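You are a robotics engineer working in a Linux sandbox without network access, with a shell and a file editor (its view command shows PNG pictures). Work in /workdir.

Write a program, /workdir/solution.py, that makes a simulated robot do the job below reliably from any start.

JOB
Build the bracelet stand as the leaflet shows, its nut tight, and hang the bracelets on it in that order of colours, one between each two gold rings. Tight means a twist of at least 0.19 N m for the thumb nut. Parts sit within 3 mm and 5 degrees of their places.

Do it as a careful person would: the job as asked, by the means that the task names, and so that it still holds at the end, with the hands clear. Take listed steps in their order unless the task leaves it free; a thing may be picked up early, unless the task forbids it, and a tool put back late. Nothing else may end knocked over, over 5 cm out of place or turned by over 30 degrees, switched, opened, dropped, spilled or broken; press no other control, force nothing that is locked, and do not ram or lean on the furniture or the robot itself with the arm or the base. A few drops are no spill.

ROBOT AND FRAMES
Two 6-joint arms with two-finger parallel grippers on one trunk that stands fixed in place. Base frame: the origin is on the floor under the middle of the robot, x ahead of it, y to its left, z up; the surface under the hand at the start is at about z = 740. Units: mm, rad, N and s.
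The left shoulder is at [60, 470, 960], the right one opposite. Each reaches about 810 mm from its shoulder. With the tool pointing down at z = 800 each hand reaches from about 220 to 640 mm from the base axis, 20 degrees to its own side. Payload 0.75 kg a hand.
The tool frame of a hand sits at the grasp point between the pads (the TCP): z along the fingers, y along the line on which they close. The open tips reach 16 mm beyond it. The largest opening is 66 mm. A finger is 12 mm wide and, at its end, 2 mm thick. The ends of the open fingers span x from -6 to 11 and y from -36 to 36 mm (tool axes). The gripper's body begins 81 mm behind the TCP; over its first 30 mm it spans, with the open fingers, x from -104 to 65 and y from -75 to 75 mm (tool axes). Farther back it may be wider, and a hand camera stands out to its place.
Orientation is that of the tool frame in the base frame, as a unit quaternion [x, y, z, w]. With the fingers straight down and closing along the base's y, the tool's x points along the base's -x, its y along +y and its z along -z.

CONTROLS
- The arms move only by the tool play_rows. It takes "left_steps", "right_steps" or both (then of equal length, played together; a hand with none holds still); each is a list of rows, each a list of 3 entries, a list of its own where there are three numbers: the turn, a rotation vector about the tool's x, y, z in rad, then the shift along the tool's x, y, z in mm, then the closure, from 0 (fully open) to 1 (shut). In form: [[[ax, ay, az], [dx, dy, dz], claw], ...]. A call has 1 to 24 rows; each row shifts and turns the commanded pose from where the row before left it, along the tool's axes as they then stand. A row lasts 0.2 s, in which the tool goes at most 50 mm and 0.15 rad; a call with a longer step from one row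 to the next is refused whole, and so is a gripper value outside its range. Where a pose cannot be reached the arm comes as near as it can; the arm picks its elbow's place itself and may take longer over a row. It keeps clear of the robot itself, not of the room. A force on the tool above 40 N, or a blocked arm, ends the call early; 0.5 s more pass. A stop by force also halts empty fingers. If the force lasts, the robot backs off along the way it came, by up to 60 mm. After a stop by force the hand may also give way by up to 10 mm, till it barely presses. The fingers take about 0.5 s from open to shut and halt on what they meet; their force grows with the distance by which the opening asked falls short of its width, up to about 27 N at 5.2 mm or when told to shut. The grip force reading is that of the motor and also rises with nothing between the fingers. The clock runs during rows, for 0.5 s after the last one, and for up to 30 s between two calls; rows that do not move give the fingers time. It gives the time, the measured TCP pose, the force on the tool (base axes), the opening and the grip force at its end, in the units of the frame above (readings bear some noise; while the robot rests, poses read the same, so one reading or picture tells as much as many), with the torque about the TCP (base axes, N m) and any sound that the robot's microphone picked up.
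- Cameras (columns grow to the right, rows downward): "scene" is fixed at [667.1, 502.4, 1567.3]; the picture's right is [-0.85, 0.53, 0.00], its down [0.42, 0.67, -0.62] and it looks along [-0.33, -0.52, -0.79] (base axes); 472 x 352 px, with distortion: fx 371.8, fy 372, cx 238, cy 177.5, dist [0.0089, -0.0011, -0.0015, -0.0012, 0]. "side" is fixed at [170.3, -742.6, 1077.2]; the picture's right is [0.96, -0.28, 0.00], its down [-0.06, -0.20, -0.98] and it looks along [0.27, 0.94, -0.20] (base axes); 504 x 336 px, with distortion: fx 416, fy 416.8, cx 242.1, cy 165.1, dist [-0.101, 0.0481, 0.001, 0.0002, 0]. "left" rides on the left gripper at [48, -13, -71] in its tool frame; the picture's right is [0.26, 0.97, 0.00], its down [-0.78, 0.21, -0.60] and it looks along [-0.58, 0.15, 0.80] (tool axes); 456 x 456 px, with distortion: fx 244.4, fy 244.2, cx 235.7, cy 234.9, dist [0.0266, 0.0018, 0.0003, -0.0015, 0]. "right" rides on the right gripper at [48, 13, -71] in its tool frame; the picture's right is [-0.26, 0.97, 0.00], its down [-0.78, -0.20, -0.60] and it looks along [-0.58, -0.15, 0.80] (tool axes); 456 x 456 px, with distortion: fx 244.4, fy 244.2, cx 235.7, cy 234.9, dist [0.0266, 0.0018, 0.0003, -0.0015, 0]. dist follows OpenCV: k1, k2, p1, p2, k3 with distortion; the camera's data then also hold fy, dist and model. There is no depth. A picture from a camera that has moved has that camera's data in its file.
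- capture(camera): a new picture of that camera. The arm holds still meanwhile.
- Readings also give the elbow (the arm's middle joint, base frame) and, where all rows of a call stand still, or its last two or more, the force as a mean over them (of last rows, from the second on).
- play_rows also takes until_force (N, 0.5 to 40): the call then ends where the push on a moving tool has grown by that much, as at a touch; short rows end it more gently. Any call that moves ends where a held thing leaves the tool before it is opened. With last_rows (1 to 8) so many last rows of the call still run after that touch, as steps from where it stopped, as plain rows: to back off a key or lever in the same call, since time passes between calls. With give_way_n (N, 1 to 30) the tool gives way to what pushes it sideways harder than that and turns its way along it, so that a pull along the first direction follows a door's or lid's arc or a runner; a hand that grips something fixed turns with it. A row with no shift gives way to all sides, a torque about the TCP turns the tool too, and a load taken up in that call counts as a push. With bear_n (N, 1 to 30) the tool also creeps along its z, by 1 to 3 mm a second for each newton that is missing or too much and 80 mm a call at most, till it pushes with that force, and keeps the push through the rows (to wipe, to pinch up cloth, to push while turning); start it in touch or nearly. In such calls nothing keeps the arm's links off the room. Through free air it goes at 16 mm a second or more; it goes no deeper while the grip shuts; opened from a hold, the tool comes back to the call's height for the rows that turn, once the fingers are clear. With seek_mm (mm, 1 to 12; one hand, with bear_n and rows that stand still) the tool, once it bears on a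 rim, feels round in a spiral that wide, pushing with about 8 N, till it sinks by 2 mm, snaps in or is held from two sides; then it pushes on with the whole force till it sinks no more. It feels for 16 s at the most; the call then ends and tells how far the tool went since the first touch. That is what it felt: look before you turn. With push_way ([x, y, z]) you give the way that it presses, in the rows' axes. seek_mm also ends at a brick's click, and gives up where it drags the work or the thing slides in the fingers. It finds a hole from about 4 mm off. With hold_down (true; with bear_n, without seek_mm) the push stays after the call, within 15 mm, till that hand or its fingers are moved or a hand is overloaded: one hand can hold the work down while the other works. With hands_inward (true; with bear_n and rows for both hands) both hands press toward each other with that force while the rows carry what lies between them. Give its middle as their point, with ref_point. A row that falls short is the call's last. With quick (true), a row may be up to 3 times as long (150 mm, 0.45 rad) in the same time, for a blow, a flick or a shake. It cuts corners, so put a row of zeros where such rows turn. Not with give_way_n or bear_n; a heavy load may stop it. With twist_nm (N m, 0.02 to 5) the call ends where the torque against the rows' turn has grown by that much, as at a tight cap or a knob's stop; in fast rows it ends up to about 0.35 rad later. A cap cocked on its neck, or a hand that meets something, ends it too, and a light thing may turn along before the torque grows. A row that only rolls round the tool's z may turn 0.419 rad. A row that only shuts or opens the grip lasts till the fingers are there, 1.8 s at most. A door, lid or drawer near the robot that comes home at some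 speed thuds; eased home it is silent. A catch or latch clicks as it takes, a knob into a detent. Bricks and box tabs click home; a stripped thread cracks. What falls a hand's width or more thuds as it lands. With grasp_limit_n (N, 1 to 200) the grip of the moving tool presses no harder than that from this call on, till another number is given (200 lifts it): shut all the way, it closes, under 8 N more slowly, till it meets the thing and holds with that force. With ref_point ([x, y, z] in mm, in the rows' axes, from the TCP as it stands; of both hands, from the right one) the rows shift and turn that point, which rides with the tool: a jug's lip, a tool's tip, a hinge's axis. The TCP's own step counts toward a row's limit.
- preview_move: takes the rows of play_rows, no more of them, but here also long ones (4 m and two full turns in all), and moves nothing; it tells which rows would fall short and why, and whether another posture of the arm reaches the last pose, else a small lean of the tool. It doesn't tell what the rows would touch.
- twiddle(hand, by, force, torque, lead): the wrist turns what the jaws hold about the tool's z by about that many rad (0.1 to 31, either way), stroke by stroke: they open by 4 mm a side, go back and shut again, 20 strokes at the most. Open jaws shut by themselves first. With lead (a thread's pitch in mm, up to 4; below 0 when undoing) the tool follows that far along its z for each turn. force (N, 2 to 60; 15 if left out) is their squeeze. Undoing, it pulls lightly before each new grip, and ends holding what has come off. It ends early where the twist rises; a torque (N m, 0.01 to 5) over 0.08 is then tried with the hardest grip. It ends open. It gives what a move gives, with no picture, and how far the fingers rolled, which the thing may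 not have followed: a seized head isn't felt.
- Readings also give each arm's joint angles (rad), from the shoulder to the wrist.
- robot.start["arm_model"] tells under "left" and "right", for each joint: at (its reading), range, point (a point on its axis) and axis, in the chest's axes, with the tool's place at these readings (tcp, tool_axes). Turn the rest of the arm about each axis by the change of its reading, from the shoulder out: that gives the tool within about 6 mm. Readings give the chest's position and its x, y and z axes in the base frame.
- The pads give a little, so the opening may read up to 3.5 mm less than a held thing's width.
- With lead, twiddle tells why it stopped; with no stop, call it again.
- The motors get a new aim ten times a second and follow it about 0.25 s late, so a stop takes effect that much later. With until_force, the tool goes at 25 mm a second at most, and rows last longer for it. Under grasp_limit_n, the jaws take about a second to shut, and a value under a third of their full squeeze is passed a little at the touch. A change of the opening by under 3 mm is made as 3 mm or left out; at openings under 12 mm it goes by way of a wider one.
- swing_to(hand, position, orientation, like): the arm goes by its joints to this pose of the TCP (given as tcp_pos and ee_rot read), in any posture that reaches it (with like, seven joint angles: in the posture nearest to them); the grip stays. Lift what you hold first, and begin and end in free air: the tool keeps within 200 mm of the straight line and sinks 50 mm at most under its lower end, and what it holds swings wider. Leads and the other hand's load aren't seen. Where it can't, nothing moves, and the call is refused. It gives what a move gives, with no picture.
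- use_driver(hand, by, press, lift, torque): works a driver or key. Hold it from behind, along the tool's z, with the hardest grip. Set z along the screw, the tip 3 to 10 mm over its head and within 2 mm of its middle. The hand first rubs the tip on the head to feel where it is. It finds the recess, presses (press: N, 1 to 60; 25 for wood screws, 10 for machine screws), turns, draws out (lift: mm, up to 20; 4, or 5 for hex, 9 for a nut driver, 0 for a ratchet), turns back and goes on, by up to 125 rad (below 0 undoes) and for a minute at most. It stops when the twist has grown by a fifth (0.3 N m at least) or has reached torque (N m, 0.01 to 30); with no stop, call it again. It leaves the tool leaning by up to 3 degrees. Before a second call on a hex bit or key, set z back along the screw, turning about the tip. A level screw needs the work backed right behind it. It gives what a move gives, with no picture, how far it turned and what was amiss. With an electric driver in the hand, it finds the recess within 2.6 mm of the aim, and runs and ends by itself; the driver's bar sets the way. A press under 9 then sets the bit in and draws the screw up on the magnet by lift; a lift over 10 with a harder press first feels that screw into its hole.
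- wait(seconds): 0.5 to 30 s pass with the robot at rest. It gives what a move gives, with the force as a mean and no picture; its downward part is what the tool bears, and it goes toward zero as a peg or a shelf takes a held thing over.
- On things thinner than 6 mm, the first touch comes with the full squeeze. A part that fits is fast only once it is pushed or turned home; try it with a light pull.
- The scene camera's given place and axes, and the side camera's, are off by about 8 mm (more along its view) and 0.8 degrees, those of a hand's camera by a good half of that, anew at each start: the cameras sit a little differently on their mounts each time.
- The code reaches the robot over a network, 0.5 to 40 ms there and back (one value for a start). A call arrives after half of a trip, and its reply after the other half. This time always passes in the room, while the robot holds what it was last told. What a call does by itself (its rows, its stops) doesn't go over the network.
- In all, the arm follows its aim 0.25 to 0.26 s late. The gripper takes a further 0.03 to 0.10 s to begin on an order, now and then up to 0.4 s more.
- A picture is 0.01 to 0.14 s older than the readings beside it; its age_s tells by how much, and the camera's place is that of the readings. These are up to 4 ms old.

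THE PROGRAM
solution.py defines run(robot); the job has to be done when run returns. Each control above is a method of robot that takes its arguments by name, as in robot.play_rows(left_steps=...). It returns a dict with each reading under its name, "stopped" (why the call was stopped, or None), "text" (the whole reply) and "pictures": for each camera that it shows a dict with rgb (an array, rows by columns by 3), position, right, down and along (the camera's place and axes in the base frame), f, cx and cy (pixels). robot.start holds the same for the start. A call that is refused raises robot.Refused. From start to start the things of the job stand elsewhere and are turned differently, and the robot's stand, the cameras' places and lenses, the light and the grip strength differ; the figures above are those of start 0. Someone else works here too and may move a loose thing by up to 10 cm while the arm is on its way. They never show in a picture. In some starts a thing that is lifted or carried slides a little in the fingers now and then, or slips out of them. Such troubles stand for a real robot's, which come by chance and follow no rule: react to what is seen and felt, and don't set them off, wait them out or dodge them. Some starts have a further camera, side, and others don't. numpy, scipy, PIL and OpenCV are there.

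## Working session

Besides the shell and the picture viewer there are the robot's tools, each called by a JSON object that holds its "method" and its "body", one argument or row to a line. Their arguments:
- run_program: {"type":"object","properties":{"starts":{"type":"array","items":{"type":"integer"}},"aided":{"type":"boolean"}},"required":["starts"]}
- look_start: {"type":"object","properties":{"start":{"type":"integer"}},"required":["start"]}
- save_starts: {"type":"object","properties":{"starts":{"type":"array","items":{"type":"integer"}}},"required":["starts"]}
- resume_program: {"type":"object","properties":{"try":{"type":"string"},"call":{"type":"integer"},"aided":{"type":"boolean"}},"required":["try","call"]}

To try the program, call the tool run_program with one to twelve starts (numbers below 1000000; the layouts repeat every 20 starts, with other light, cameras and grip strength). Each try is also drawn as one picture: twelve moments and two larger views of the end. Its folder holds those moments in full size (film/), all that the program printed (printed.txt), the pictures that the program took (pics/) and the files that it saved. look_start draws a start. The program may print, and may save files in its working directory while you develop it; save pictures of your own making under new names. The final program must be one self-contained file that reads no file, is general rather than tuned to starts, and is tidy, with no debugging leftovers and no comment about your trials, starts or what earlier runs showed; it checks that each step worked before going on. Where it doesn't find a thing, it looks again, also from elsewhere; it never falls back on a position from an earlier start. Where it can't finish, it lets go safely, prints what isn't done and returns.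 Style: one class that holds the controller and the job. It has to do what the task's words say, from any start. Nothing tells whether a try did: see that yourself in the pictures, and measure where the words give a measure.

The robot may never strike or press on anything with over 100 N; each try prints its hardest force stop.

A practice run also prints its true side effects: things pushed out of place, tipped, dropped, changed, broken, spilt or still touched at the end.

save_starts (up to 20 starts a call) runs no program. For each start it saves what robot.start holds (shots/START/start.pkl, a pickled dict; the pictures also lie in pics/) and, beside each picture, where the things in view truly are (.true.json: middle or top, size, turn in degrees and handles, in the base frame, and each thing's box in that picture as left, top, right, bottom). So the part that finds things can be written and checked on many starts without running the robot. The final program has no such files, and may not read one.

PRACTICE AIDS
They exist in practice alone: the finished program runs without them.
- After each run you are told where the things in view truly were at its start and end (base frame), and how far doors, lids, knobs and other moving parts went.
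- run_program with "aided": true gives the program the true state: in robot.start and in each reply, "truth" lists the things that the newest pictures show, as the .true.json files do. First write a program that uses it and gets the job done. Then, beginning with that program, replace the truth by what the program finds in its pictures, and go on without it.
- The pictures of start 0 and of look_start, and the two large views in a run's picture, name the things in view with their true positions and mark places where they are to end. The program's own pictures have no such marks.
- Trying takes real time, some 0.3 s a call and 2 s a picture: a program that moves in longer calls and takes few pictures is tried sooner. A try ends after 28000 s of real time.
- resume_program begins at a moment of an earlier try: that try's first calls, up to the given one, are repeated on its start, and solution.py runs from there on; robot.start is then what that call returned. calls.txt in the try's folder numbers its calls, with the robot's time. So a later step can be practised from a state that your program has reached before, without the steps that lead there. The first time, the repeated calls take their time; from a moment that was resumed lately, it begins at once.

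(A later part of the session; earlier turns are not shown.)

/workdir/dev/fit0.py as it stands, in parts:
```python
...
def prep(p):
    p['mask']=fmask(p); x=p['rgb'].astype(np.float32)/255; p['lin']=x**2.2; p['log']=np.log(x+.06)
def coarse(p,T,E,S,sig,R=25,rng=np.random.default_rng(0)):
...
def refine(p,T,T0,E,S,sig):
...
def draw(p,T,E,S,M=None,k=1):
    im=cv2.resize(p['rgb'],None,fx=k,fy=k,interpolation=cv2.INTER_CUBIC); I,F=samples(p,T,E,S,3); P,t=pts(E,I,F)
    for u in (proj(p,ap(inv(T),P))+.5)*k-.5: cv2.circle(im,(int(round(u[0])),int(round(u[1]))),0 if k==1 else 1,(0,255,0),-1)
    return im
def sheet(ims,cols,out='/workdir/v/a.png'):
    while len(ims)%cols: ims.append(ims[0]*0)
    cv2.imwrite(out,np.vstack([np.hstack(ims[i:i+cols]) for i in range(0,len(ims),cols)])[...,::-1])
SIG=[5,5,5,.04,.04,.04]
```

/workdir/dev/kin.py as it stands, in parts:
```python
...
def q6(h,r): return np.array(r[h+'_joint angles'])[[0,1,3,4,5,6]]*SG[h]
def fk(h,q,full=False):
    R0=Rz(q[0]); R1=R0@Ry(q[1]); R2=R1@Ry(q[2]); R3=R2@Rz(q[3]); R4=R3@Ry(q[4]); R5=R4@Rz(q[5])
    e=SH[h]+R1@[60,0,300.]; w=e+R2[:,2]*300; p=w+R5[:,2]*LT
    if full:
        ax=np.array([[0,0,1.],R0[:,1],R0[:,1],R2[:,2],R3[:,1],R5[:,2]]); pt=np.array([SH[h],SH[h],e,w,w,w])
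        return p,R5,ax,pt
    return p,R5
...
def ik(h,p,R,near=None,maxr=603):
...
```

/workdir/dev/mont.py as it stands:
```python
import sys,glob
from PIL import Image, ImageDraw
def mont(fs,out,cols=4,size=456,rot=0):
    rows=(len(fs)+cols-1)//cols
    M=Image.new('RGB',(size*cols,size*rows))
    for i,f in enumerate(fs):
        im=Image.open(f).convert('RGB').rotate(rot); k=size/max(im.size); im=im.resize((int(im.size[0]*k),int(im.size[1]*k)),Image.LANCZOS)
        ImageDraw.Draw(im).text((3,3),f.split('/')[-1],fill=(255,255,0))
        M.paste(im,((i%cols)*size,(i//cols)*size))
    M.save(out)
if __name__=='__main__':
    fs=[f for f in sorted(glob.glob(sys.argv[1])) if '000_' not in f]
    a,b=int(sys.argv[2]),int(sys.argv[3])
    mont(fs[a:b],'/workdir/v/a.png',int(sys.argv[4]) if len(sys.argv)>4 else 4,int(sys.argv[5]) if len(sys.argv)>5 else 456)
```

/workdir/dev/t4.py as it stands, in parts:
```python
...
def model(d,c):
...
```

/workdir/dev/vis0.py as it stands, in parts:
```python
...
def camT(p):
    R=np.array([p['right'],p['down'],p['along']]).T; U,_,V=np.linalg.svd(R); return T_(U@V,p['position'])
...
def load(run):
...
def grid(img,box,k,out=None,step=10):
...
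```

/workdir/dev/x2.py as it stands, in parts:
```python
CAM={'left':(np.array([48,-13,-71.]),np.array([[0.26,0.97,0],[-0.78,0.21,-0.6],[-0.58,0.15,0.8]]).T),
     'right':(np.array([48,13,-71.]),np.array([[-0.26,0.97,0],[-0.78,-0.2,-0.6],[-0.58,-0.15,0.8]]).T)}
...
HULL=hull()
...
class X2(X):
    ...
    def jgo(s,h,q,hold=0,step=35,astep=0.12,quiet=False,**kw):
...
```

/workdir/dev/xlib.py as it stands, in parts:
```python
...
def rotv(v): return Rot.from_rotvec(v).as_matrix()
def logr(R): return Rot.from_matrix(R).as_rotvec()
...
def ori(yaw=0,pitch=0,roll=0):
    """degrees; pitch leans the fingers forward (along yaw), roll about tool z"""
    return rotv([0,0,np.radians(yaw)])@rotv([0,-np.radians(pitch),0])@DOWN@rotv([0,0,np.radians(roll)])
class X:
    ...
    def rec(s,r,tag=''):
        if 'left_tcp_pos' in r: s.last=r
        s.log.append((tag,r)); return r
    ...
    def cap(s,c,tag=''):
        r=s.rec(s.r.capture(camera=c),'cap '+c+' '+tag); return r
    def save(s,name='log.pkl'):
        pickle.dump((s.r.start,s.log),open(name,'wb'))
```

```bash
cd /workdir; sed -n '/^def run/,$p' runs/007_start3/solution.py; head -50 runs/007_start3/printed.txt | cut -c1-150; sed -n '/^def run/,$p' runs/006_start3/solution.py;
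```

```text
def run(robot):
    x=X2(robot); h='left'
    def show(r,tag):
        q=q6(h,r); pm,Rm=x.pose(h); J=jac(h,q); J[:3]/=1000
        print(tag,np.round((q-q0)*1000).astype(int),np.round(R0.T@(pm-p0),1),np.round(logr(R0.T@Rm)*1000),r['clock'])
    x.jgo('right',ik('right',[300,-330,1100],ori(0,10),x.qc['right']))
    q0=ik(h,[440,60,900],ori(-40,30),x.qc[h]); p0,R0=fk(h,q0)
    r=x.jgo(h,q0,quiet=True); show(r,'arrive')
    Z=[[0,0,0],[0,0,0],0]
    def play(rows,tag,n=1,**kw):
        for i in range(n): r=x.rec(robot.play_rows(left_steps=rows,**kw))
        show(r,tag)
    play([[[0,0,0],[0,0.04,0],0]]*24,'0.04 x240 = 9.6',10)
    play([[[0,0,0],[0,-0.16,0],0]]*24,'-0.16 x120 = -19.2',5)
    play([[[0,0,0],[0,0.96,0],0]]*10,'+9.6')
    play([[[0,0,0.0004],[0,0,0],0]]*24,'0.0004 x120 = 48',5)
    play([[[0,0,-0.0016],[0,0,0],0]]*20,'-0.0016 x60 = -96',3)
    play([[[0,0,0.004],[0,0,0],0]]*12,'+48')
    d=np.array([-3,0,-15.])
    for i in range(4): play([[[0,0,0],d.tolist(),0],Z]+[[[0,0,0],(-d/15).tolist(),0]]*15+[Z]*2,'rep15 round',2)
    for i in range(4): play([[[0,0,0],d.tolist(),0],Z]+[[[0,0,0],(-d/3).tolist(),0]]*3+[Z]*2,'rep3 round',2)
    for i in range(10): play([[[0,0,0],(d*(-1)**i).tolist(),0]],'single')
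    for i in range(10): play([[[0.02*(-1)**i,0,0],[0,0,0],0]],'single rot')
    x.save()
right [ 300. -330. 1100.] dq [11.  7. -6.  5.  7. 15.] err [-1.9  3.8 -0.4] F [2.7, 2.4, 2.6] t 1.7
arrive [-2 -4 -8 -1  5 -6] [-3.5 -1.4 -4. ] [ 1. -7. -7.] 4.0
0.04 x240 = 9.6 [-2 -4 -5 -1  2 -1] [-2.8 -1.3 -3.4] [ 2. -7. -3.] 57.1
-0.16 x120 = -19.2 [-47   6 -17  36  16 -72] [  0.2 -22.1  -2.4] [ 1. -3. -5.] 83.7
+9.6 [-33   8 -17  23  12 -48] [ -0.9 -15.7  -1.2] [ 0. -2. -1.] 86.2
0.0004 x120 = 48 [-31   8 -15  25  12  -4] [ -0.5 -14.6  -0.7] [-0.  0. 44.] 112.7
-0.0016 x60 = -96 [-31   8 -15  25  12 -95] [ -0.6 -14.4  -0.9] [ -1.   0. -51.] 126.2
+48 [-31   8 -15  22  12 -50] [ -0.5 -15.   -1. ] [ 1. -0. -6.] 129.2
rep15 round [-31  -1 -10  15  16 -41] [  0.4 -15.3  -3.4] [ 5.  2. -4.] 137.8
rep15 round [-31  -1 -10  15  16 -43] [  0.5 -15.1  -3.5] [ 5.  0. -4.] 146.4
rep15 round [-31   1 -10  15  12 -41] [  0.1 -15.1  -2.9] [ 5.  1. -2.] 155.0
rep15 round [-31   1 -10  15  16 -41] [  0.9 -15.1  -2.8] [ 6.  2. -2.] 163.6
rep3 round [-31   1 -10  16  12 -43] [ -0.3 -15.   -3.2] [ 4. -1. -4.] 167.4
rep3 round [-31   1 -10  16  14 -43] [  0.6 -15.1  -2.9] [ 5.  0. -4.] 171.3
rep3 round [-31   1 -10  15  12 -41] [  0. -15.  -3.] [ 5.  1. -2.] 175.1
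rep3 round [-31   2 -10  16  16 -43] [  0.8 -14.6  -2.6] [ 5.  3. -5.] 178.9
single [-31  -1 -10  16  37 -43] [  3.7 -13.5  -4.3] [-2. 20. -5.] 179.6
single [-31   2 -10  15  14 -43] [  0.4 -14.9  -2.4] [ 3.  3. -4.] 180.3
single [-31  -4 -10  15  35 -43] [  2.2 -13.9  -5.4] [-2. 16. -7.] 181.1
single [-31   1 -10  16  12 -43] [ -0.4 -15.   -3.1] [ 4. -1. -4.] 181.8
single [-31  -1 -10  15  33 -43] [  3.  -13.7  -3.9] [-0. 18. -5.] 182.5
single [-31   2 -10  15  14 -43] [  0.5 -15.   -2.5] [ 5.  0. -4.] 183.2
single [-31  -1 -10  15  35 -43] [  3.4 -13.8  -3.8] [-2. 20. -5.] 183.9
single [-31   1 -10  15  16 -43] [  0.  -15.   -3.3] [ 5.  0. -4.] 184.6
single [-31  -3 -10  16  37 -43] [  3.2 -13.6  -4.8] [ 0. 20. -5.] 185.3
single [-31  -1 -10  16  12 -43] [ -0.9 -15.   -3.8] [ 5. -4. -4.] 186.0
single rot [-24  -1 -10 -12   4 -13] [ -2.1 -15.1  -3.5] [20. -7. -1.] 186.7
single rot [-24   1 -10  15   7 -36] [ -1.5 -12.1  -2.6] [ 4. -6. -4.] 187.4
single rot [-24   1 -10  -8   4 -17] [ -1.5 -14.8  -2.5] [16. -5. -3.] 188.1
single rot [-26   1 -10  22   9 -46] [ -1.4 -12.3  -2.5] [ 2. -5. -7.] 188.8
single rot [-26   1 -10  -6   5 -18] [ -1.3 -15.2  -2.7] [17. -3. -1.] 189.6
single rot [-26   2 -10  20  12 -44] [ -0.1 -12.4  -2. ] [-1.  0. -7.] 190.3
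single rot [-24   2 -10 -17   7 -13] [  0.  -15.2  -2.1] [20.  1. -6.] 191.0
single rot [-28   2 -10  18   5 -44] [ -1.4 -13.1  -2. ] [ 3. -6. -8.] 191.7
single rot [-26   2 -10  -8   4 -18] [ -1.1 -15.8  -1.9] [18. -4. -5.] 192.5
single rot [-26   2 -10  15  12 -38] [  0.1 -12.8  -1.9] [ 2. -1. -3.] 193.2
def run(robot):
    x=X2(robot); h='left'
    def show(r,tag):
        q=q6(h,r); pm,Rm=x.pose(h); J=jac(h,q); J[:3]/=1000
        print(tag,np.round((q-q0)*1000).astype(int),np.round(pm-p0,1),'tau',np.round(J.T@np.r_[r[h+'_force'],r[h+'_moment']],2),r['clock'])
    x.jgo('right',ik('right',[300,-330,1100],ori(0,10),x.qc['right']))
    q0=ik(h,[440,60,900],ori(-40,30),x.qc[h]); p0,R0=fk(h,q0); print(q0)
    r=x.jgo(h,q0,quiet=True); show(r,'arrive')
    Z=[[0,0,0],[0,0,0],0]
    def play(rows,tag,**kw): show(x.rec(robot.play_rows(left_steps=rows,**kw)),tag)
    for i in range(4): play([Z],'zero')
    for i in range(3): play([Z]*5,'zero5')
    for i in range(6): play([[[0,0,0],[0,0.01,0],0]],'tiny')
    for i in range(6): play([[[0,0,0],[0,0.01,0],0]]+[Z]*4,'tiny+4')
    for i in range(8): play([[[0,0,0],[0,0.5,0],0]]+[Z]*2,'half')
    play([[[0,0,0],[0,-4.12,0],0]]+[Z]*2,'back')
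    d=R0.T@[-8,8,12]
    for i in range(6): play([[[0,0,0],d.tolist(),0],Z]+[[[0,0,0],(-d/3).tolist(),0]]*3+[Z]*2,'rep3')
    for i in range(6): play([[[0,0,0],d.tolist(),0],Z]+[[[0,0,0],(-d/15).tolist(),0]]*15+[Z]*2,'rep15')
    print(robot.preview_move(left_steps=[[[0,0,0],[0,0,10],0]])['text'])
    print(robot.preview_move(left_steps=[[[0,0,0],[0,0,400],0]])['text'])
    x.save()
```

```bash
cd /workdir; cat > dev/e4.py <<'E'
def run(robot):
    x=X2(robot); rng=np.random.default_rng(1); h='left'
    x.jgo('right',ik('right',[300,-330,1100],ori(0,10),x.qc['right']),quiet=True)
    q0=ik(h,[480,40,940],ori(-30,55),x.qc[h]); p0,R0=fk(h,q0)
    x.jgo(h,q0,hold=2)
    Z=[[0,0,0],[0,0,0],0]
    def show(r,tag):
        q=q6(h,r); pm,Rm=fk(h,q)
        print(tag,np.round((q-q0)*1000).astype(int),np.round(pm-p0,1),np.round(logr(Rm@R0.T)*1000),r['clock'])
    def play(rows,tag): show(x.rec(robot.play_rows(left_steps=rows)),tag)
    T=lambda d:[[0,0,0],np.round(R0.T@np.array(d,float),1).tolist(),0]
    N=lambda r:[(-np.array(r[0])).tolist(),(-np.array(r[1])).tolist(),0]
    a=T([1.5,2,7]); b=T([0,0,4])
    cyc=[b,b,b,a,a,a,Z,N(a),N(a),N(a),N(b),N(b),N(b),Z,Z]
    for k in range(8): play(cyc,'cyc')
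    for k in range(5):
        w=[[.02,.02,.02],[0,0,0],0]
        play([w,Z,N(w),Z,Z],'rot')
        for i in range(3): play(cyc,'   cyc')
    for k in range(6):
        play([w,Z,N(w)]+cyc,'rot+cyc')
    x.save()
E
cat dev/kin.py dev/xlib.py dev/x2.py dev/e4.py > solution.py
```

```text
(no output)
```

{"method": "run_program", "body": {
  "starts": [3],
  "aided": true
}}

```text
start 3: the program ran to its end; ended at 118 s after 36 calls; force stops 0; side effects: none; picture: runs/010_start3/film.png
truly, at the start (base frame, mm): square post middle [538.0, -175.0, 846.0], turned -90.0 degrees; square sleeve middle [521.0, 312.0, 760.0], turned 178.0 degrees; velvet bar middle [330.0, 35.0, 780.0], turned -90.0 degrees; bead bracelet middle [427.0, 230.0, 792.0], turned -172.0 degrees; bead bracelet middle [427.0, -210.0, 792.0], turned -172.0 degrees; bead bracelet middle [427.0, -110.0, 792.0], turned -172.0 degrees; bead bracelet middle [427.0, 280.0, 792.0], turned -172.0 degrees; bead bracelet middle [427.0, 180.0, 792.0], turned -172.0 degrees; bead bracelet middle [427.0, -160.0, 792.0], turned -172.0 degrees; thumb nut middle [535.0, 260.0, 760.0], turned 90.0 degrees; bracelet board middle [435.0, 35.0, 761.0], turned -90.0 degrees; marble foot middle [495.0, 35.0, 765.0], turned -90.0 degrees; bracelet stand leaflet middle [712.0, -48.0, 873.0], turned -84.0 degrees
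truly, at the end (base frame, mm): square post middle [538.0, -175.0, 846.0], turned -90.0 degrees; square sleeve middle [521.0, 312.0, 760.0], turned 178.0 degrees; velvet bar middle [330.0, 35.0, 780.0], turned -90.0 degrees; bead bracelet middle [427.0, 230.0, 792.0], turned -172.0 degrees; bead bracelet middle [427.0, -210.0, 792.0], turned -172.0 degrees; bead bracelet middle [427.0, -110.0, 792.0], turned -172.0 degrees; bead bracelet middle [427.0, 280.0, 792.0], turned -172.0 degrees; bead bracelet middle [427.0, 180.0, 792.0], turned -172.0 degrees; bead bracelet middle [427.0, -160.0, 792.0], turned -172.0 degrees; thumb nut middle [535.0, 260.0, 760.0], turned 90.0 degrees; marble foot middle [495.0, 35.0, 765.0], turned -90.0 degrees; bracelet board middle [435.0, 35.0, 761.0], turned -90.0 degrees; bracelet stand leaflet middle [712.0, -48.0, 873.0], turned -84.0 degrees
left [480.  40. 940.] dq [ -4.  -4.  -9. -10.   5.   8.] err [-0.7 -2.2  5.5] F [-1.6, -1.4, 1.9] t 5.3
cyc [  3  -6 -10 -12   5  11] [ 2.7 -0.1  7. ] [-9. -7.  6.] 8.8
cyc [  3  -6  -9 -10   5  11] [2.6 0.1 6.7] [-7. -7.  5.] 12.3
cyc [ 3 -6 -9 -8  5 10] [2.7 0.1 6.8] [-7. -8.  5.] 15.8
cyc [ 3 -6 -5 -3  5  3] [2.2 0.8 5.4] [-6. -6.  6.] 19.3
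cyc [  3  -4 -10  -8   5   8] [ 2.8 -0.1  6. ] [-7. -7.  6.] 22.8
cyc [ 3 -8 -5 -8  3 10] [1.9 0.5 6.4] [-6. -7.  3.] 26.3
cyc [  3  -6 -10 -14   5  15] [ 2.6 -0.1  6.9] [-7. -7.  5.] 29.8
cyc [ 3 -6 -7 -8  3  8] [2.2 0.1 6. ] [-8. -6.  4.] 33.4
rot [ 7 -6 -5 -7 -4  6] [3.1 0.9 5.5] [-11.  -4.   3.] 34.9
   cyc [ 3 -6 -7 -5  3  4] [2.3 0.1 6.2] [-9. -7.  5.] 38.4
   cyc [ 3 -6 -9 -7  3  6] [ 2.6 -0.3  6.9] [-10.  -7.   5.] 41.9
   cyc [ 3 -8 -5 -3  3  1] [2.1 0.4 6.6] [-10.  -7.   6.] 45.4
rot [ 5 -6 -5 -3 -6  1] [ 2.2 -0.3  5.7] [-13.  -4.   1.] 46.9
   cyc [  5 -10  -5 -10   1  10] [2.6 1.  7.5] [-10.  -7.   5.] 50.4
   cyc [ 5 -6 -7 -1  3 -1] [3.3 0.9 6.4] [-10.  -7.   8.] 53.9
   cyc [ 3 -8 -5 -8  3  6] [1.9 0.5 6.4] [-9. -5.  5.] 57.4
rot [  5  -8  -5 -21  -4  20] [1.7 0.2 5.9] [-10.  -1.   0.] 58.9
   cyc [  5  -6 -14 -29   3  31] [ 3.4 -0.3  7.8] [-8. -6.  3.] 62.5
   cyc [  7 -10  -7 -19   1  20] [3.4 1.5 7.9] [-9. -6.  5.] 66.0
   cyc [  3  -4 -12 -21   3  20] [ 2.5 -0.8  6.2] [-8. -4.  4.] 69.5
rot [  3  -4 -10 -14   1  17] [ 2.3 -0.8  5.8] [-6. -6.  1.] 71.0
   cyc [ 2 -6 -5 -1  5  1] [1.9 0.4 5.5] [-6. -7.  6.] 74.5
   cyc [ 3 -8 -7 -5  5  6] [2.5 0.4 7.3] [-8. -9.  6.] 78.0
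   cyc [  5  -6  -9 -10   5  13] [3.5 0.9 6.7] [-5. -8.  6.] 81.5
rot [  7  -6  -9 -14  -6  13] [ 3.3 -0.2  6.8] [-14.  -4.   1.] 83.0
   cyc [  5  -8  -7 -10   3  10] [3.  0.9 7.1] [-9. -7.  6.] 86.5
   cyc [  5  -6  -9 -15   1  15] [3.  0.2 6.5] [-9. -5.  4.] 90.0
   cyc [  2  -6  -9 -12   5  10] [ 2.1 -0.3  6.6] [-9. -6.  6.] 93.6
rot+cyc [  3  -6 -14 -28   6  25] [ 2.8 -0.6  7.8] [-10.  -4.   7.] 97.7
rot+cyc [  5  -6  -9 -12   1  15] [3.1 0.2 6.7] [-7. -7.  3.] 101.8
rot+cyc [ 3 -8 -7 -3  8  4] [2.8 1.  7.3] [ -6. -10.   8.] 105.9
rot+cyc [  3  -4 -10 -17   5  17] [ 2.5 -0.1  5.5] [-6. -5.  5.] 110.0
rot+cyc [  3  -4 -10 -17   5  17] [ 2.5 -0.1  5.5] [-6. -5.  5.] 114.1
rot+cyc [  3 -10  -5  -8   3  10] [1.9 0.5 7.6] [-8. -8.  3.] 118.2
```

```bash
cd /workdir; cat runs/010_start3/printed.txt
```

```text
left [480.  40. 940.] dq [ -4.  -4.  -9. -10.   5.   8.] err [-0.7 -2.2  5.5] F [-1.6, -1.4, 1.9] t 5.3
cyc [  3  -6 -10 -12   5  11] [ 2.7 -0.1  7. ] [-9. -7.  6.] 8.8
cyc [  3  -6  -9 -10   5  11] [2.6 0.1 6.7] [-7. -7.  5.] 12.3
cyc [ 3 -6 -9 -8  5 10] [2.7 0.1 6.8] [-7. -8.  5.] 15.8
cyc [ 3 -6 -5 -3  5  3] [2.2 0.8 5.4] [-6. -6.  6.] 19.3
cyc [  3  -4 -10  -8   5   8] [ 2.8 -0.1  6. ] [-7. -7.  6.] 22.8
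cyc [ 3 -8 -5 -8  3 10] [1.9 0.5 6.4] [-6. -7.  3.] 26.3
cyc [  3  -6 -10 -14   5  15] [ 2.6 -0.1  6.9] [-7. -7.  5.] 29.8
cyc [ 3 -6 -7 -8  3  8] [2.2 0.1 6. ] [-8. -6.  4.] 33.4
rot [ 7 -6 -5 -7 -4  6] [3.1 0.9 5.5] [-11.  -4.   3.] 34.9
   cyc [ 3 -6 -7 -5  3  4] [2.3 0.1 6.2] [-9. -7.  5.] 38.4
   cyc [ 3 -6 -9 -7  3  6] [ 2.6 -0.3  6.9] [-10.  -7.   5.] 41.9
   cyc [ 3 -8 -5 -3  3  1] [2.1 0.4 6.6] [-10.  -7.   6.] 45.4
rot [ 5 -6 -5 -3 -6  1] [ 2.2 -0.3  5.7] [-13.  -4.   1.] 46.9
   cyc [  5 -10  -5 -10   1  10] [2.6 1.  7.5] [-10.  -7.   5.] 50.4
   cyc [ 5 -6 -7 -1  3 -1] [3.3 0.9 6.4] [-10.  -7.   8.] 53.9
   cyc [ 3 -8 -5 -8  3  6] [1.9 0.5 6.4] [-9. -5.  5.] 57.4
rot [  5  -8  -5 -21  -4  20] [1.7 0.2 5.9] [-10.  -1.   0.] 58.9
   cyc [  5  -6 -14 -29   3  31] [ 3.4 -0.3  7.8] [-8. -6.  3.] 62.5
   cyc [  7 -10  -7 -19   1  20] [3.4 1.5 7.9] [-9. -6.  5.] 66.0
   cyc [  3  -4 -12 -21   3  20] [ 2.5 -0.8  6.2] [-8. -4.  4.] 69.5
rot [  3  -4 -10 -14   1  17] [ 2.3 -0.8  5.8] [-6. -6.  1.] 71.0
   cyc [ 2 -6 -5 -1  5  1] [1.9 0.4 5.5] [-6. -7.  6.] 74.5
   cyc [ 3 -8 -7 -5  5  6] [2.5 0.4 7.3] [-8. -9.  6.] 78.0
   cyc [  5  -6  -9 -10   5  13] [3.5 0.9 6.7] [-5. -8.  6.] 81.5
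rot [  7  -6  -9 -14  -6  13] [ 3.3 -0.2  6.8] [-14.  -4.   1.] 83.0
   cyc [  5  -8  -7 -10   3  10] [3.  0.9 7.1] [-9. -7.  6.] 86.5
   cyc [  5  -6  -9 -15   1  15] [3.  0.2 6.5] [-9. -5.  4.] 90.0
   cyc [  2  -6  -9 -12   5  10] [ 2.1 -0.3  6.6] [-9. -6.  6.] 93.6
rot+cyc [  3  -6 -14 -28   6  25] [ 2.8 -0.6  7.8] [-10.  -4.   7.] 97.7
rot+cyc [  5  -6  -9 -12   1  15] [3.1 0.2 6.7] [-7. -7.  3.] 101.8
rot+cyc [ 3 -8 -7 -3  8  4] [2.8 1.  7.3] [ -6. -10.   8.] 105.9
rot+cyc [  3  -4 -10 -17   5  17] [ 2.5 -0.1  5.5] [-6. -5.  5.] 110.0
rot+cyc [  3  -4 -10 -17   5  17] [ 2.5 -0.1  5.5] [-6. -5.  5.] 114.1
rot+cyc [  3 -10  -5  -8   3  10] [1.9 0.5 7.6] [-8. -8.  3.] 118.2
```

```bash
cd /workdir; cat > dev/e4.py <<'E'
def run(robot):
    x=X2(robot); rng=np.random.default_rng(1); h='left'
    x.jgo('right',ik('right',[300,-330,1100],ori(0,10),x.qc['right']),quiet=True)
    q0=ik(h,[500,60,850],ori(-35,25),x.qc[h]); p0,R0=fk(h,q0)
    x.jgo(h,q0,hold=2)
    Z=[[0,0,0],[0,0,0],0]
    def play(rows,tag): x.rec(robot.play_rows(left_steps=rows)); x.cap(h,tag)
    T=lambda d:[[0,0,0],np.round(R0.T@np.array(d,float),1).tolist(),0]
    N=lambda r:[(-np.array(r[0])).tolist(),(-np.array(r[1])).tolist(),0]
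    a=T([1.5,2,7]); b=T([0,0,4])
    cyc=[b,b,b,a,a,a,Z,N(a),N(a),N(a),N(b),N(b),N(b),Z,Z]
    for k in range(10): play(cyc,'cyc')
    w=[[.02,.02,.02],[0,0,0],0]
    for k in range(8): play([w,Z,N(w)]+cyc,'rot+cyc')
    for k in range(12): play([T([0,0,-1]),Z,Z],'down')
    x.save()
E
cat dev/kin.py dev/xlib.py dev/x2.py dev/e4.py > solution.py
cat > dev/t9.py <<'E'
from t4 import *
import t4,sys
np.set_printoptions(linewidth=220,suppress=True)
D,_=pickle.load(open('ba.pkl','rb'))
st,Q=load(sys.argv[1]); B=T_(p=[435,35,0]); T=None; ims=[]
for p in Q:
    prep(p); T0=inv(B)@camT(p); E,S,G=model(D,T0[:3,3])
    if T is None:
        T=coarse(p,T0,E,S,[7,7,7,.04,.04,.04]); T=coarse(p,T,E,S,np.array(SIG)/3,10); Tp=T0; first=None
    T,M=refine(p,T@inv(Tp)@T0,T0,E,S,[7,7,7,.04,.04,.04]); Tp=T0
    X=inv(camT(p))@p['tool']; W=B@T@X; q=q6('left',p['read']); F=T_(*fk('left',q)[::-1])
    if first is None: first=(W,F,q); ims.append(draw(p,T,E,S))
    d=lambda A,A0:np.r_[A[:3,3]-A0[:3,3],Rot.from_matrix(A[:3,:3]@A0[:3,:3].T).as_rotvec()*1000]
    print(p['tag'][9:].ljust(8),'vis',np.round(d(W,first[0]),1),'enc',np.round(d(F,first[1]),1),np.round((q-first[2])*1000),len(M['r']))
sheet(ims,1)
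E
```

```text
(no output)
```

{"method": "run_program", "body": {
  "starts": [3],
  "aided": true
}}

```text
start 3: the program ran to its end; ended at 86 s after 62 calls; force stops 0; side effects: none; picture: runs/011_start3/film.png
truly, at the start (base frame, mm): square post middle [538.0, -175.0, 846.0], turned -90.0 degrees; square sleeve middle [521.0, 312.0, 760.0], turned 178.0 degrees; velvet bar middle [330.0, 35.0, 780.0], turned -90.0 degrees; bead bracelet middle [427.0, 230.0, 792.0], turned -172.0 degrees; bead bracelet middle [427.0, -210.0, 792.0], turned -172.0 degrees; bead bracelet middle [427.0, -110.0, 792.0], turned -172.0 degrees; bead bracelet middle [427.0, 280.0, 792.0], turned -172.0 degrees; bead bracelet middle [427.0, 180.0, 792.0], turned -172.0 degrees; bead bracelet middle [427.0, -160.0, 792.0], turned -172.0 degrees; thumb nut middle [535.0, 260.0, 760.0], turned 90.0 degrees; bracelet board middle [435.0, 35.0, 761.0], turned -90.0 degrees; marble foot middle [495.0, 35.0, 765.0], turned -90.0 degrees; bracelet stand leaflet middle [712.0, -48.0, 873.0], turned -84.0 degrees
truly, at the end (base frame, mm): square post middle [538.0, -175.0, 846.0], turned -90.0 degrees; square sleeve middle [521.0, 312.0, 760.0], turned 178.0 degrees; velvet bar middle [330.0, 35.0, 780.0], turned -90.0 degrees; bead bracelet middle [427.0, 230.0, 792.0], turned -172.0 degrees; bead bracelet middle [427.0, -210.0, 792.0], turned -172.0 degrees; bead bracelet middle [427.0, -110.0, 792.0], turned -172.0 degrees; bead bracelet middle [427.0, 280.0, 792.0], turned -172.0 degrees; bead bracelet middle [427.0, 180.0, 792.0], turned -172.0 degrees; bead bracelet middle [427.0, -160.0, 792.0], turned -172.0 degrees; thumb nut middle [535.0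, 260.0, 760.0], turned 90.0 degrees; marble foot middle [495.0, 35.0, 765.0], turned -90.0 degrees; bracelet board middle [435.0, 35.0, 761.0], turned -90.0 degrees; bracelet stand leaflet middle [712.0, -48.0, 873.0], turned -84.0 degrees
left [500.  60. 850.] dq [ -4.  -4. -10.   0.   6.  -9.] err [ 0.1 -2.7  5.4] F [-0.3, -2.3, 2.1] t 4.3
```

```bash
cd /workdir/dev; python3 t9.py 011_start3
```

```text
cyc      vis [0. 0. 0. 0. 0. 0.] enc [0. 0. 0. 0. 0. 0.] [0. 0. 0. 0. 0. 0.] 163
cyc      vis [-0.7 -0.4  0.4 -1.7  0.5 -2.9] enc [-0.7  0.7 -0.2  1.7  1.2 -0.9] [ 0. -2.  4.  0.  0.  1.] 168
cyc      vis [-0.7 -0.7 -0.4 -2.5  0.4 -3.3] enc [-1.1 -0.2 -1.3  3.4  0.9 -2.7] [-2.  1.  2.  2.  0.  0.] 170
cyc      vis [-1.1  0.2 -0.4  1.  -0.4  1.9] enc [-1.   1.3 -1.2  3.4  2.1  1. ] [ 0. -2.  7.  2. -1. -2.] 167
cyc      vis [ 0.2 -0.3 -1.1  1.3 -0.3  1.9] enc [ 0.2  0.7 -1.8  2.4  1.9  0.1] [1. 3. 0. 0. 0. 1.] 165
cyc      vis [-0.6  0.1 -0.9  1.8 -0.2 -0.1] enc [-0.6  1.  -1.4  4.1  1.6 -0.7] [0. 0. 4. 2. 0. 0.] 166
cyc      vis [-0.3 -0.3  1.  -0.4  0.3 -0.5] enc [-0.2  0.3 -0.2  1.4  1.4  0.2] [0. 0. 0. 0. 2. 0.] 167
cyc      vis [ 0.   0.   0.6 -0.5  0.1 -0.4] enc [-0.4  0.4 -0.7  1.7  1.2 -0.9] [0. 0. 2. 0. 0. 1.] 165
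cyc      vis [-0.7  0.9  0.5  0.8 -0.6  1.9] enc [-0.6  1.4  1.1  1.   0.5  0.1] [ 1. -6.  7.  0.  0.  1.] 167
cyc      vis [-0.5 -0.8  0.2 -0.6 -0.1 -0.7] enc [-0.4  0.4 -0.7  1.4  1.4 -0. ] [0. 0. 2. 0. 0. 0.] 168
rot+cyc  vis [-1.1 -0.8  0.3 -2.4  2.2 -1.3] enc [-0.8 -0.2  0.4 -1.6  2.  -2.6] [ 0. -2.  2. -5.  0.  5.] 172
rot+cyc  vis [-0.1  0.8  0.3 -2.3  1.3 -1. ] enc [-0.5  0.7  0.5 -0.3 -0.4 -4.5] [ 1. -4.  6. -3. -3.  7.] 165
rot+cyc  vis [-1.6 -0.6  0.8 -4.3  0.7 -4.2] enc [-1.3  0.3  0.7 -3.1  0.7 -3.1] [ 0. -6.  9. -5. -5.  5.] 170
rot+cyc  vis [-0.5 -0.3 -0.1 -3.4  3.  -5.3] enc [-0.6  0.3 -0.8  0.2  3.3 -4. ] [ 1.  0.  2. -6.  0.  8.] 171
rot+cyc  vis [-0.7  0.7 -0.9 -1.2  0.4 -2. ] enc [-0.6  0.8 -1.   0.4  0.3 -4.6] [ 1. -2.  7. -3. -5.  7.] 165
rot+cyc  vis [ 0.5  0.1  1.  -3.8  1.6 -0.8] enc [ 0.6  0.8 -0.1 -1.5  2.1 -1.1] [ 3.  0.  0. -6.  0.  7.] 165
rot+cyc  vis [ 0.1  0.1  0.6 -3.4  3.6 -1.6] enc [-0.1  1.1  0.2 -1.1  4.6 -1.1] [ 3. -2.  2. -8.  2.  8.] 166
rot+cyc  vis [-0.2 -0.6  0.3 -3.5  3.1 -1.5] enc [-0.6 -0.  -0.3 -1.1  4.6 -3.1] [ 1.  0.  0. -8.  2.  8.] 170
down     vis [-0.  -0.8 -0.4 -5.7  3.5 -2.3] enc [-0.3 -0.4 -0.6 -2.5  3.2 -3.3] [ 1.  1.  0. -8. -1.  8.] 168
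down     vis [-0.7  0.  -2.2 -4.   2.8 -2.3] enc [-0.9  0.5 -2.4 -0.3  3.7 -3.5] [ 1.  1.  6. -6. -5.  7.] 169
down     vis [-0.4 -0.1 -3.1 -6.4  3.8 -3.3] enc [-0.9  0.4 -3.8 -0.3  3.8 -3.8] [ 1.  3.  7. -6. -8.  7.] 168
down     vis [-0.7 -0.2 -3.8 -5.7  3.4 -2.3] enc [-0.8  0.3 -4.8 -0.4  3.8 -3.9] [  1.   5.   7.  -6. -10.   7.] 170
down     vis [-0.7  0.3 -7.4 -1.4  5.6 -1.2] enc [-1.2  0.7 -7.8  3.1  7.4 -3.9] [  1.  10.   7.  -6. -10.   7.] 170
down     vis [-0.4  0.1 -7.1 -3.9  4.1 -1.9] enc [-1.   0.4 -7.6  1.7  6.1 -4.1] [  1.  10.   7.  -6. -12.   7.] 172
down     vis [ -2.    0.6  -7.7 -10.4 -13.3   0.7] enc [-0.9  0.3 -7.6  1.   5.4 -4.2] [  1.  10.   7.  -6. -13.   7.] 173
down     vis [ -2.8   0.3  -8.4 -13.4 -26.   -0.7] enc [-0.9  0.2 -8.4 -2.   3.9 -3. ] [  1.  10.  11.  -6. -20.   5.] 173
down     vis [ -2.4  -0.  -11.5  -6.2 -15.9  -1.5] enc [ -1.3   0.6 -11.4   1.5   7.5  -3. ] [  1.  15.  11.  -6. -20.   5.] 171
down     vis [ -2.3  -0.1 -11.4  -7.6 -18.5  -1.9] enc [ -1.    0.3 -11.3   0.    6.1  -3.2] [  1.  15.  11.  -6. -22.   5.] 173
down     vis [ -2.    0.1 -11.7  -7.1 -17.8  -2.2] enc [ -0.8   0.1 -11.6  -2.2   4.   -2.2] [  1.  15.  13.  -5. -27.   3.] 173
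down     vis [ -1.9   0.3 -14.   -6.4  -5.6   0.6] enc [ -1.1   0.5 -14.    0.6   6.8  -2.2] [  1.  19.  13.  -5. -27.   3.] 174
```

```bash
cd /workdir; cat > dev/e4.py <<'E'
def look(h,c,t,roll,near):
    """tool pose that puts hand camera at c looking at t"""
    z=np.array(t,float)-c; z/=np.linalg.norm(z); best=None
    for a in np.radians(np.arange(0,360,10)):
        x=np.cross([0.01,0,1],z); x/=np.linalg.norm(x); Rc=np.c_[x,np.cross(z,x),z]@rotv([0,0,a])@rotv([-0.35,0,0])
        U,_,V=np.linalg.svd(CAM[h][1]); R=Rc@(U@V).T; p=np.array(c)-R@CAM[h][0]; q=ik(h,p,R,near)
        if q is None or abs(q[4])<.15: continue
        P=HULL@R.T+p
        if P[:,2].min()<850: continue
        cost=np.abs(q-near).sum()
        if best is None or cost<best[0]: best=(cost,q)
    return best and best[1]
def run(robot):
    x=X2(robot)
    x.jgo('right',ik('right',[300,-330,1100],ori(0,10),x.qc['right']),quiet=True)
    x.jgo('left',ik('left',[330,400,930],ori(0,0),x.qc['left']),quiet=True,hold=2)
    x.jgo('right',ik('right',[330,-400,930],ori(0,0),x.qc['right']),quiet=True,hold=2)
    for g in (0,.25,.5,.6,.75,.85,1,0.5):
        for h in x.grip:
            x.grip[h]=g; r=x.jgo(h,x.qc[h],hold=4,quiet=True); x.cap(h,'g'); print(g,r[h+'_gripper_width'],r[h+'_finger_force'])
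    x.grip['right']=0
    x.jgo('left',ik('left',[330,200,1050],ori(0,30),x.qc['left']),quiet=True,hold=2)
    x.jgo('right',ik('right',[300,-330,1100],ori(0,10),x.qc['right']),quiet=True)
    for yaw,pitch,roll in ((0,75,0),(0,75,-45),(0,75,-90),(0,75,45),(0,75,90),(-45,75,90),(-90,80,90),(-90,80,0)):
        p=np.array([420,80,1060.]); R=ori(yaw,pitch,roll)
        x.jgo('left',ik('left',p,R,x.qc['left']),hold=2)
        t=p-R[:,2]*(45 if yaw==0 else 0)
        q=look('right',t+[0,-210,30],t,0,x.qc['right'])
        x.jgo('right',q,hold=2); x.cap('right','o')
    x.save()
E
cat dev/kin.py dev/xlib.py dev/x2.py dev/e4.py > solution.py
```

```text
(no output)
```

{"method": "run_program", "body": {
  "starts": [3],
  "aided": true
}}

```text
start 3: the program ran to its end; ended at 89 s after 63 calls; force stops 0; side effects: none; picture: runs/012_start3/film.png
truly, at the start (base frame, mm): square post middle [538.0, -175.0, 846.0], turned -90.0 degrees; square sleeve middle [521.0, 312.0, 760.0], turned 178.0 degrees; velvet bar middle [330.0, 35.0, 780.0], turned -90.0 degrees; bead bracelet middle [427.0, 230.0, 792.0], turned -172.0 degrees; bead bracelet middle [427.0, -210.0, 792.0], turned -172.0 degrees; bead bracelet middle [427.0, -110.0, 792.0], turned -172.0 degrees; bead bracelet middle [427.0, 280.0, 792.0], turned -172.0 degrees; bead bracelet middle [427.0, 180.0, 792.0], turned -172.0 degrees; bead bracelet middle [427.0, -160.0, 792.0], turned -172.0 degrees; thumb nut middle [535.0, 260.0, 760.0], turned 90.0 degrees; bracelet board middle [435.0, 35.0, 761.0], turned -90.0 degrees; marble foot middle [495.0, 35.0, 765.0], turned -90.0 degrees; bracelet stand leaflet middle [712.0, -48.0, 873.0], turned -84.0 degrees
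truly, at the end (base frame, mm): square post middle [538.0, -175.0, 846.0], turned -90.0 degrees; square sleeve middle [521.0, 312.0, 760.0], turned 178.0 degrees; velvet bar middle [330.0, 35.0, 780.0], turned -90.0 degrees; bead bracelet middle [427.0, 230.0, 792.0], turned -172.0 degrees; bead bracelet middle [427.0, -210.0, 792.0], turned -172.0 degrees; bead bracelet middle [427.0, -110.0, 792.0], turned -172.0 degrees; bead bracelet middle [427.0, 280.0, 792.0], turned -172.0 degrees; bead bracelet middle [427.0, 180.0, 792.0], turned -172.0 degrees; bead bracelet middle [427.0, -160.0, 792.0], turned -172.0 degrees; thumb nut middle [535.0, 260.0, 760.0], turned 90.0 degrees; marble foot middle [495.0, 35.0, 765.0], turned -90.0 degrees; bracelet board middle [435.0, 35.0, 761.0], turned -90.0 degrees; bracelet stand leaflet middle [712.0, -48.0, 873.0], turned -84.0 degrees
0 66.0 0.1
0 66.0 0.1
0.25 49.9 0.1
0.25 49.9 0.0
0.5 32.9 0.1
0.5 32.9 0.0
0.6 26.0 0.0
0.6 26.0 0.0
0.75 17.1 0.2
0.75 17.1 0.1
0.85 9.9 0.0
0.85 9.9 0.1
1 0.0 19.1
1 0.0 19.1
0.5 32.9 0.0
0.5 32.9 0.0
left [ 420.   80. 1060.] dq [ 2. -2. -2. -9.  5.  9.] err [0.6 2.7 0.5] F [-2.2, 4.8, -0.2] t 41.2
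right [ 381.  -52. 1063.] dq [ 1. -4. -7. -0.  2. -2.] err [-1.   0.7  4.5] F [1.4, -1.1, 1.1] t 45.9
left [ 420.   80. 1060.] dq [ 0. -2. -2. -4.  4. 11.] err [-0.3  1.2  1.6] F [-0.8, 1.9, -0.2] t 48.3
right [ 381.  -52. 1063.] dq [ 1. -4. -7. -0.  2. -2.] err [-1.   0.7  4.5] F [0.3, 0.5, 1.4] t 49.4
left [ 420.   80. 1060.] dq [ 0. -2. -2. -2. -0. -5.] err [-0.5  0.4  1.8] F [0.0, 0.5, 0.3] t 60.1
right [ 381.  -52. 1063.] dq [ 1. -4. -7. -0.  2. -2.] err [-1.   0.6  4.5] F [0.3, 0.3, 1.0] t 61.2
left [ 420.   80. 1060.] dq [ 0. -2. -2. -2.  4. 14.] err [-0.4  1.2  2. ] F [-1.0, 5.4, -0.9] t 69.3
right [ 381.  -52. 1063.] dq [ 1. -4. -7. -0.  2. -2.] err [-1.   0.6  4.5] F [-0.2, 0.3, 1.6] t 70.5
left [ 420.   80. 1060.] dq [ 0. -2. -2. -4.  4.  7.] err [-0.5  1.   1.5] F [-2.7, 2.4, -0.5] t 72.8
right [ 381.  -52. 1063.] dq [ 1. -4. -7. -0.  2. -2.] err [-1.   0.6  4.5] F [-0.2, 0.0, 1.2] t 73.9
left [ 420.   80. 1060.] dq [ -5.  15.  -9. -25.  -5.  27.] err [ 0.3 -3.1 -4.8] F [4.1, -4.3, -1.7] t 77.0
right [ 419.  -52. 1051.] dq [ 3. -3.  2.  0.  1. -1.] err [-2.1  0.3  1.1] F [-4.0, -2.8, 1.5] t 78.4
left [ 420.   80. 1060.] dq [ -1. -12.  15.  -1.   0.   3.] err [-4.   1.6  1.5] F [-5.9, 2.2, 1.0] t 82.7
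right [ 419.  -52. 1051.] dq [ 3. -3.  2.  0.  1. -1.] err [-2.1  0.3  1.1] F [-3.9, -3.1, 2.3] t 83.8
left [ 420.   80. 1060.] dq [-1. -4.  3.  1. -2.  1.] err [-1.9  0.4  1. ] F [-1.8, 1.2, 0.4] t 87.6
right [ 419.  -52. 1051.] dq [ 3. -3.  2.  0.  1. -1.] err [-2.1  0.3  1.1] F [-4.9, -2.0, 1.6] t 88.7
```

```bash
cd /workdir; head -16 runs/012_start3/printed.txt; python3 dev/mont.py 'runs/012_start3/pics/*left.png' 0 8 4 456; cp v/a.png v/b.png;  python3 dev/mont.py 'runs/012_start3/pics/*right.png' 8 16 4 456
```

```text
0 66.0 0.1
0 66.0 0.1
0.25 49.9 0.1
0.25 49.9 0.0
0.5 32.9 0.1
0.5 32.9 0.0
0.6 26.0 0.0
0.6 26.0 0.0
0.75 17.1 0.2
0.75 17.1 0.1
0.85 9.9 0.0
0.85 9.9 0.1
1 0.0 19.1
1 0.0 19.1
0.5 32.9 0.0
0.5 32.9 0.0
```

View /workdir/v/a.png

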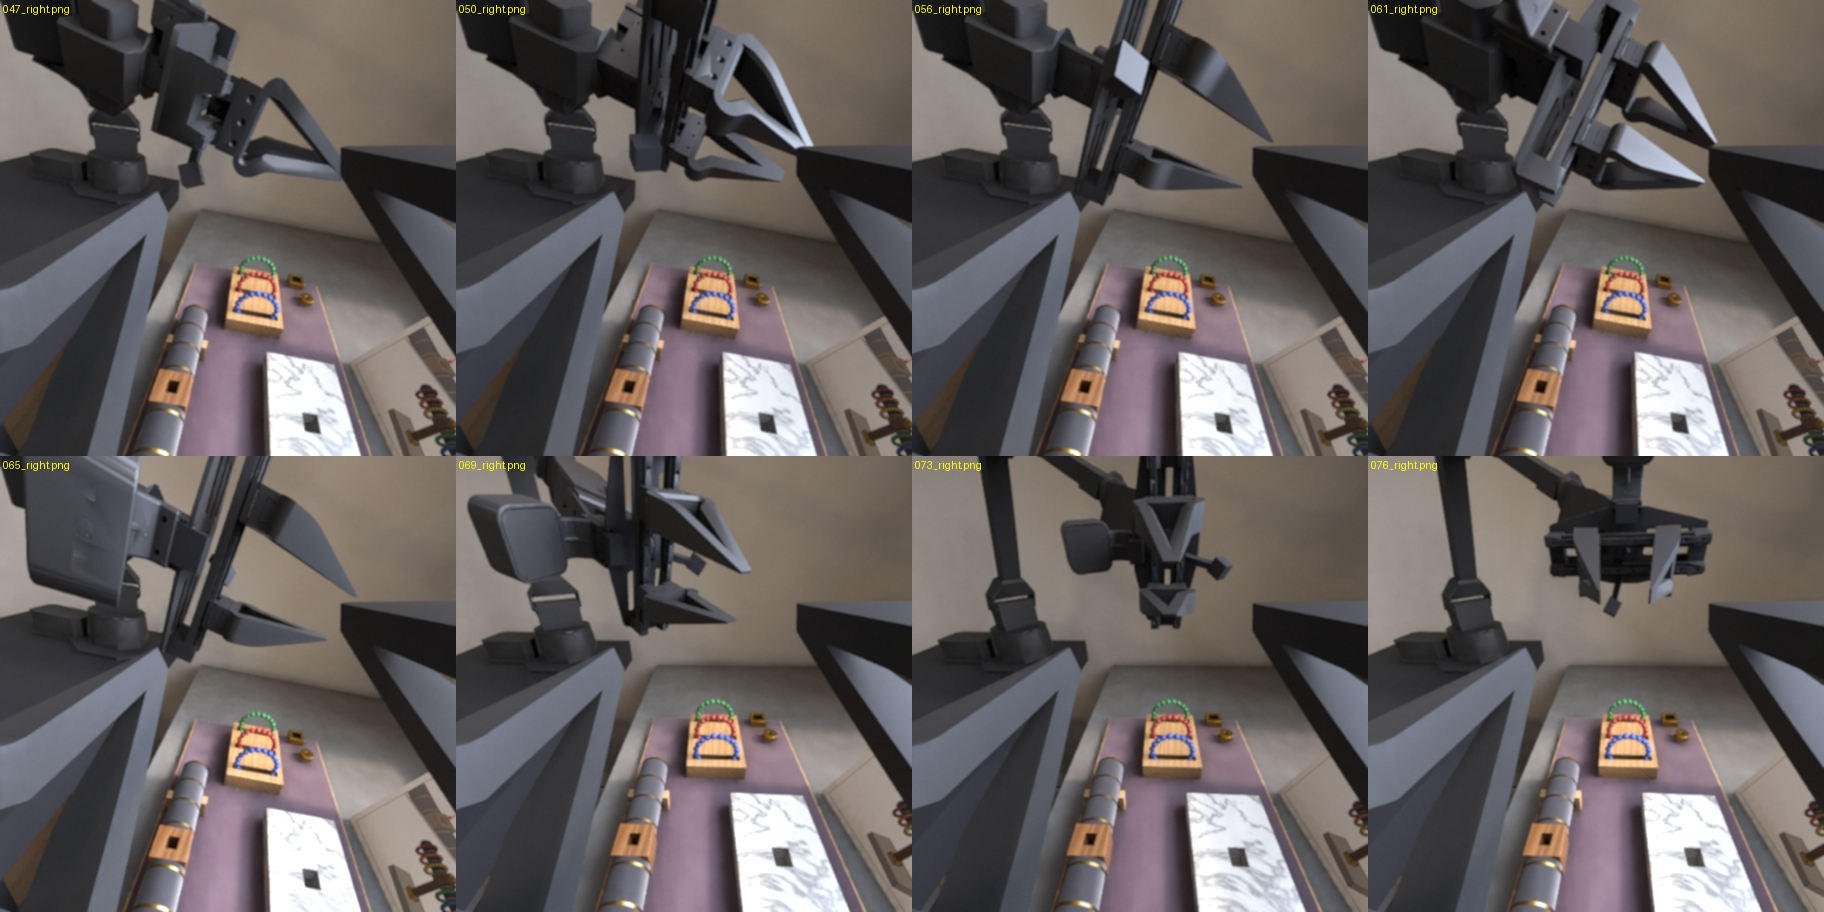

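View /workdir/v/b.png

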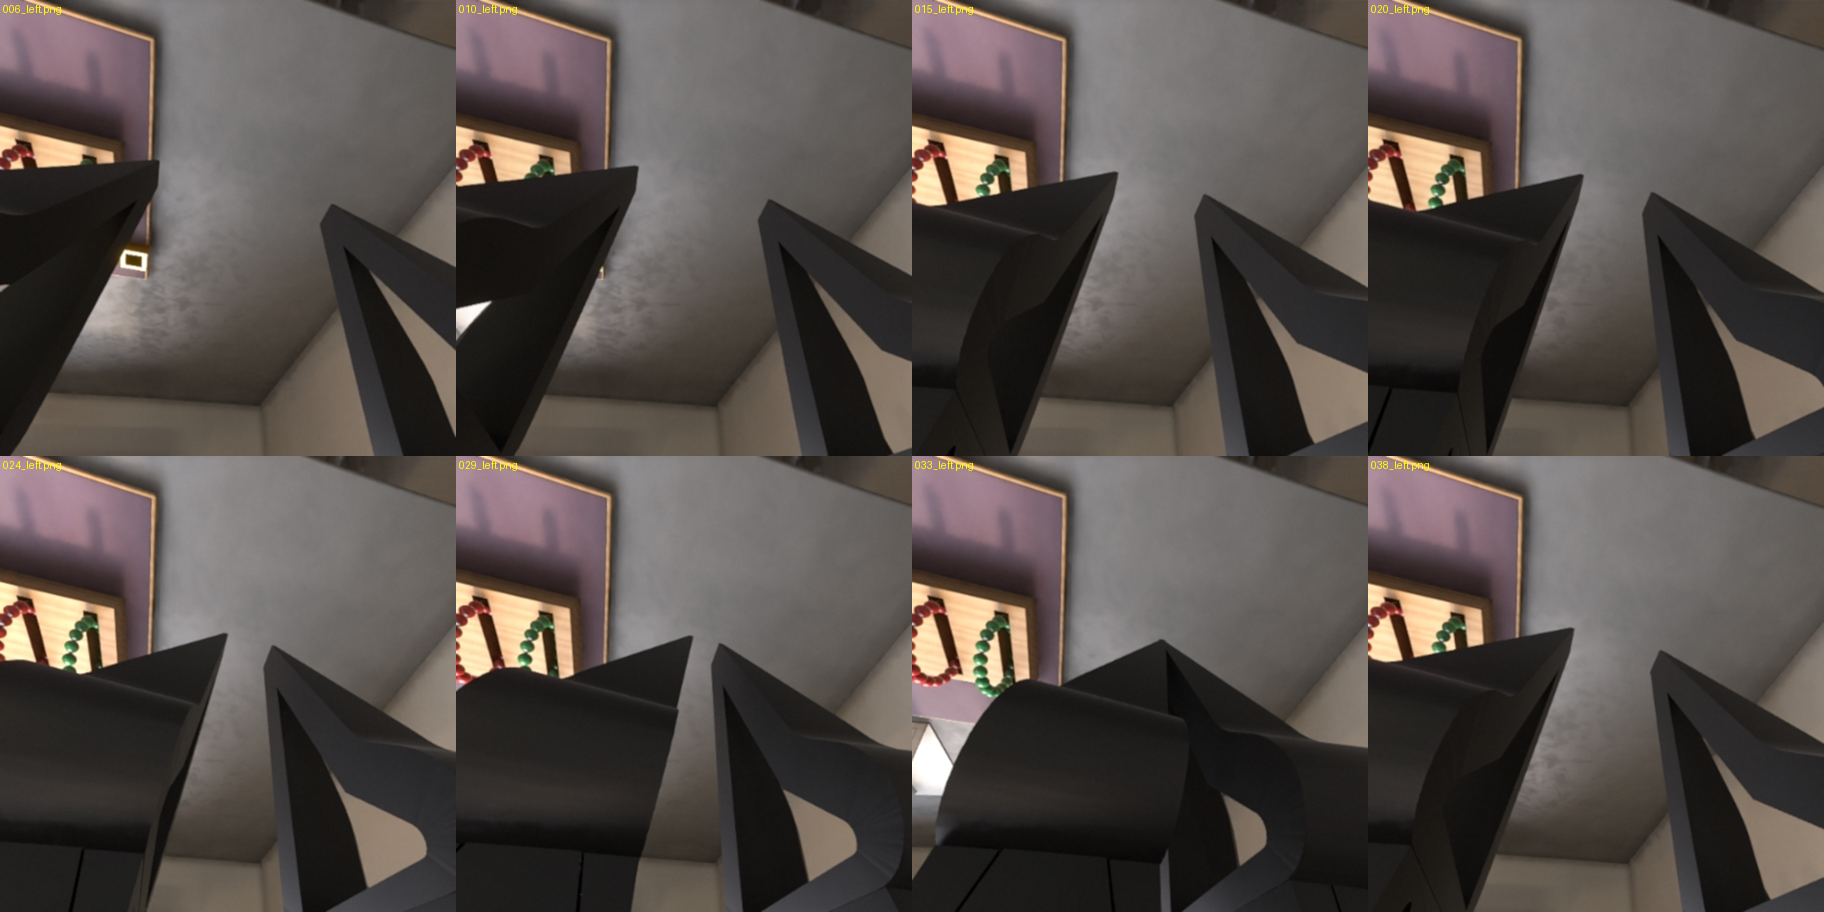

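```bash
cd /workdir/dev; cat > t10.py <<'E'
from fit0 import *
st,Q=load('012_start3')
L=[p for p in Q if p['h']=='left']; R=[p for p in Q if p['h']=='right']
g=lambda im:(255*(im/255.)**.6).astype(np.uint8)
a=[grid(g(L[i]['rgb']),(0,140,456,456),2,step=20) for i in (0,3,5,6)]
sheet(a,2)
b=[grid(g(R[i]['rgb']),(100,0,400,220),3,step=10) for i in (8,10,12,14)]
sheet(b,2,'/workdir/v/b.png')
print([p['open'] for p in L])
E
python3 t10.py
```

```text
[66.0, 49.9, 32.9, 26.0, 17.1, 9.9, 0.0, 32.9]
```

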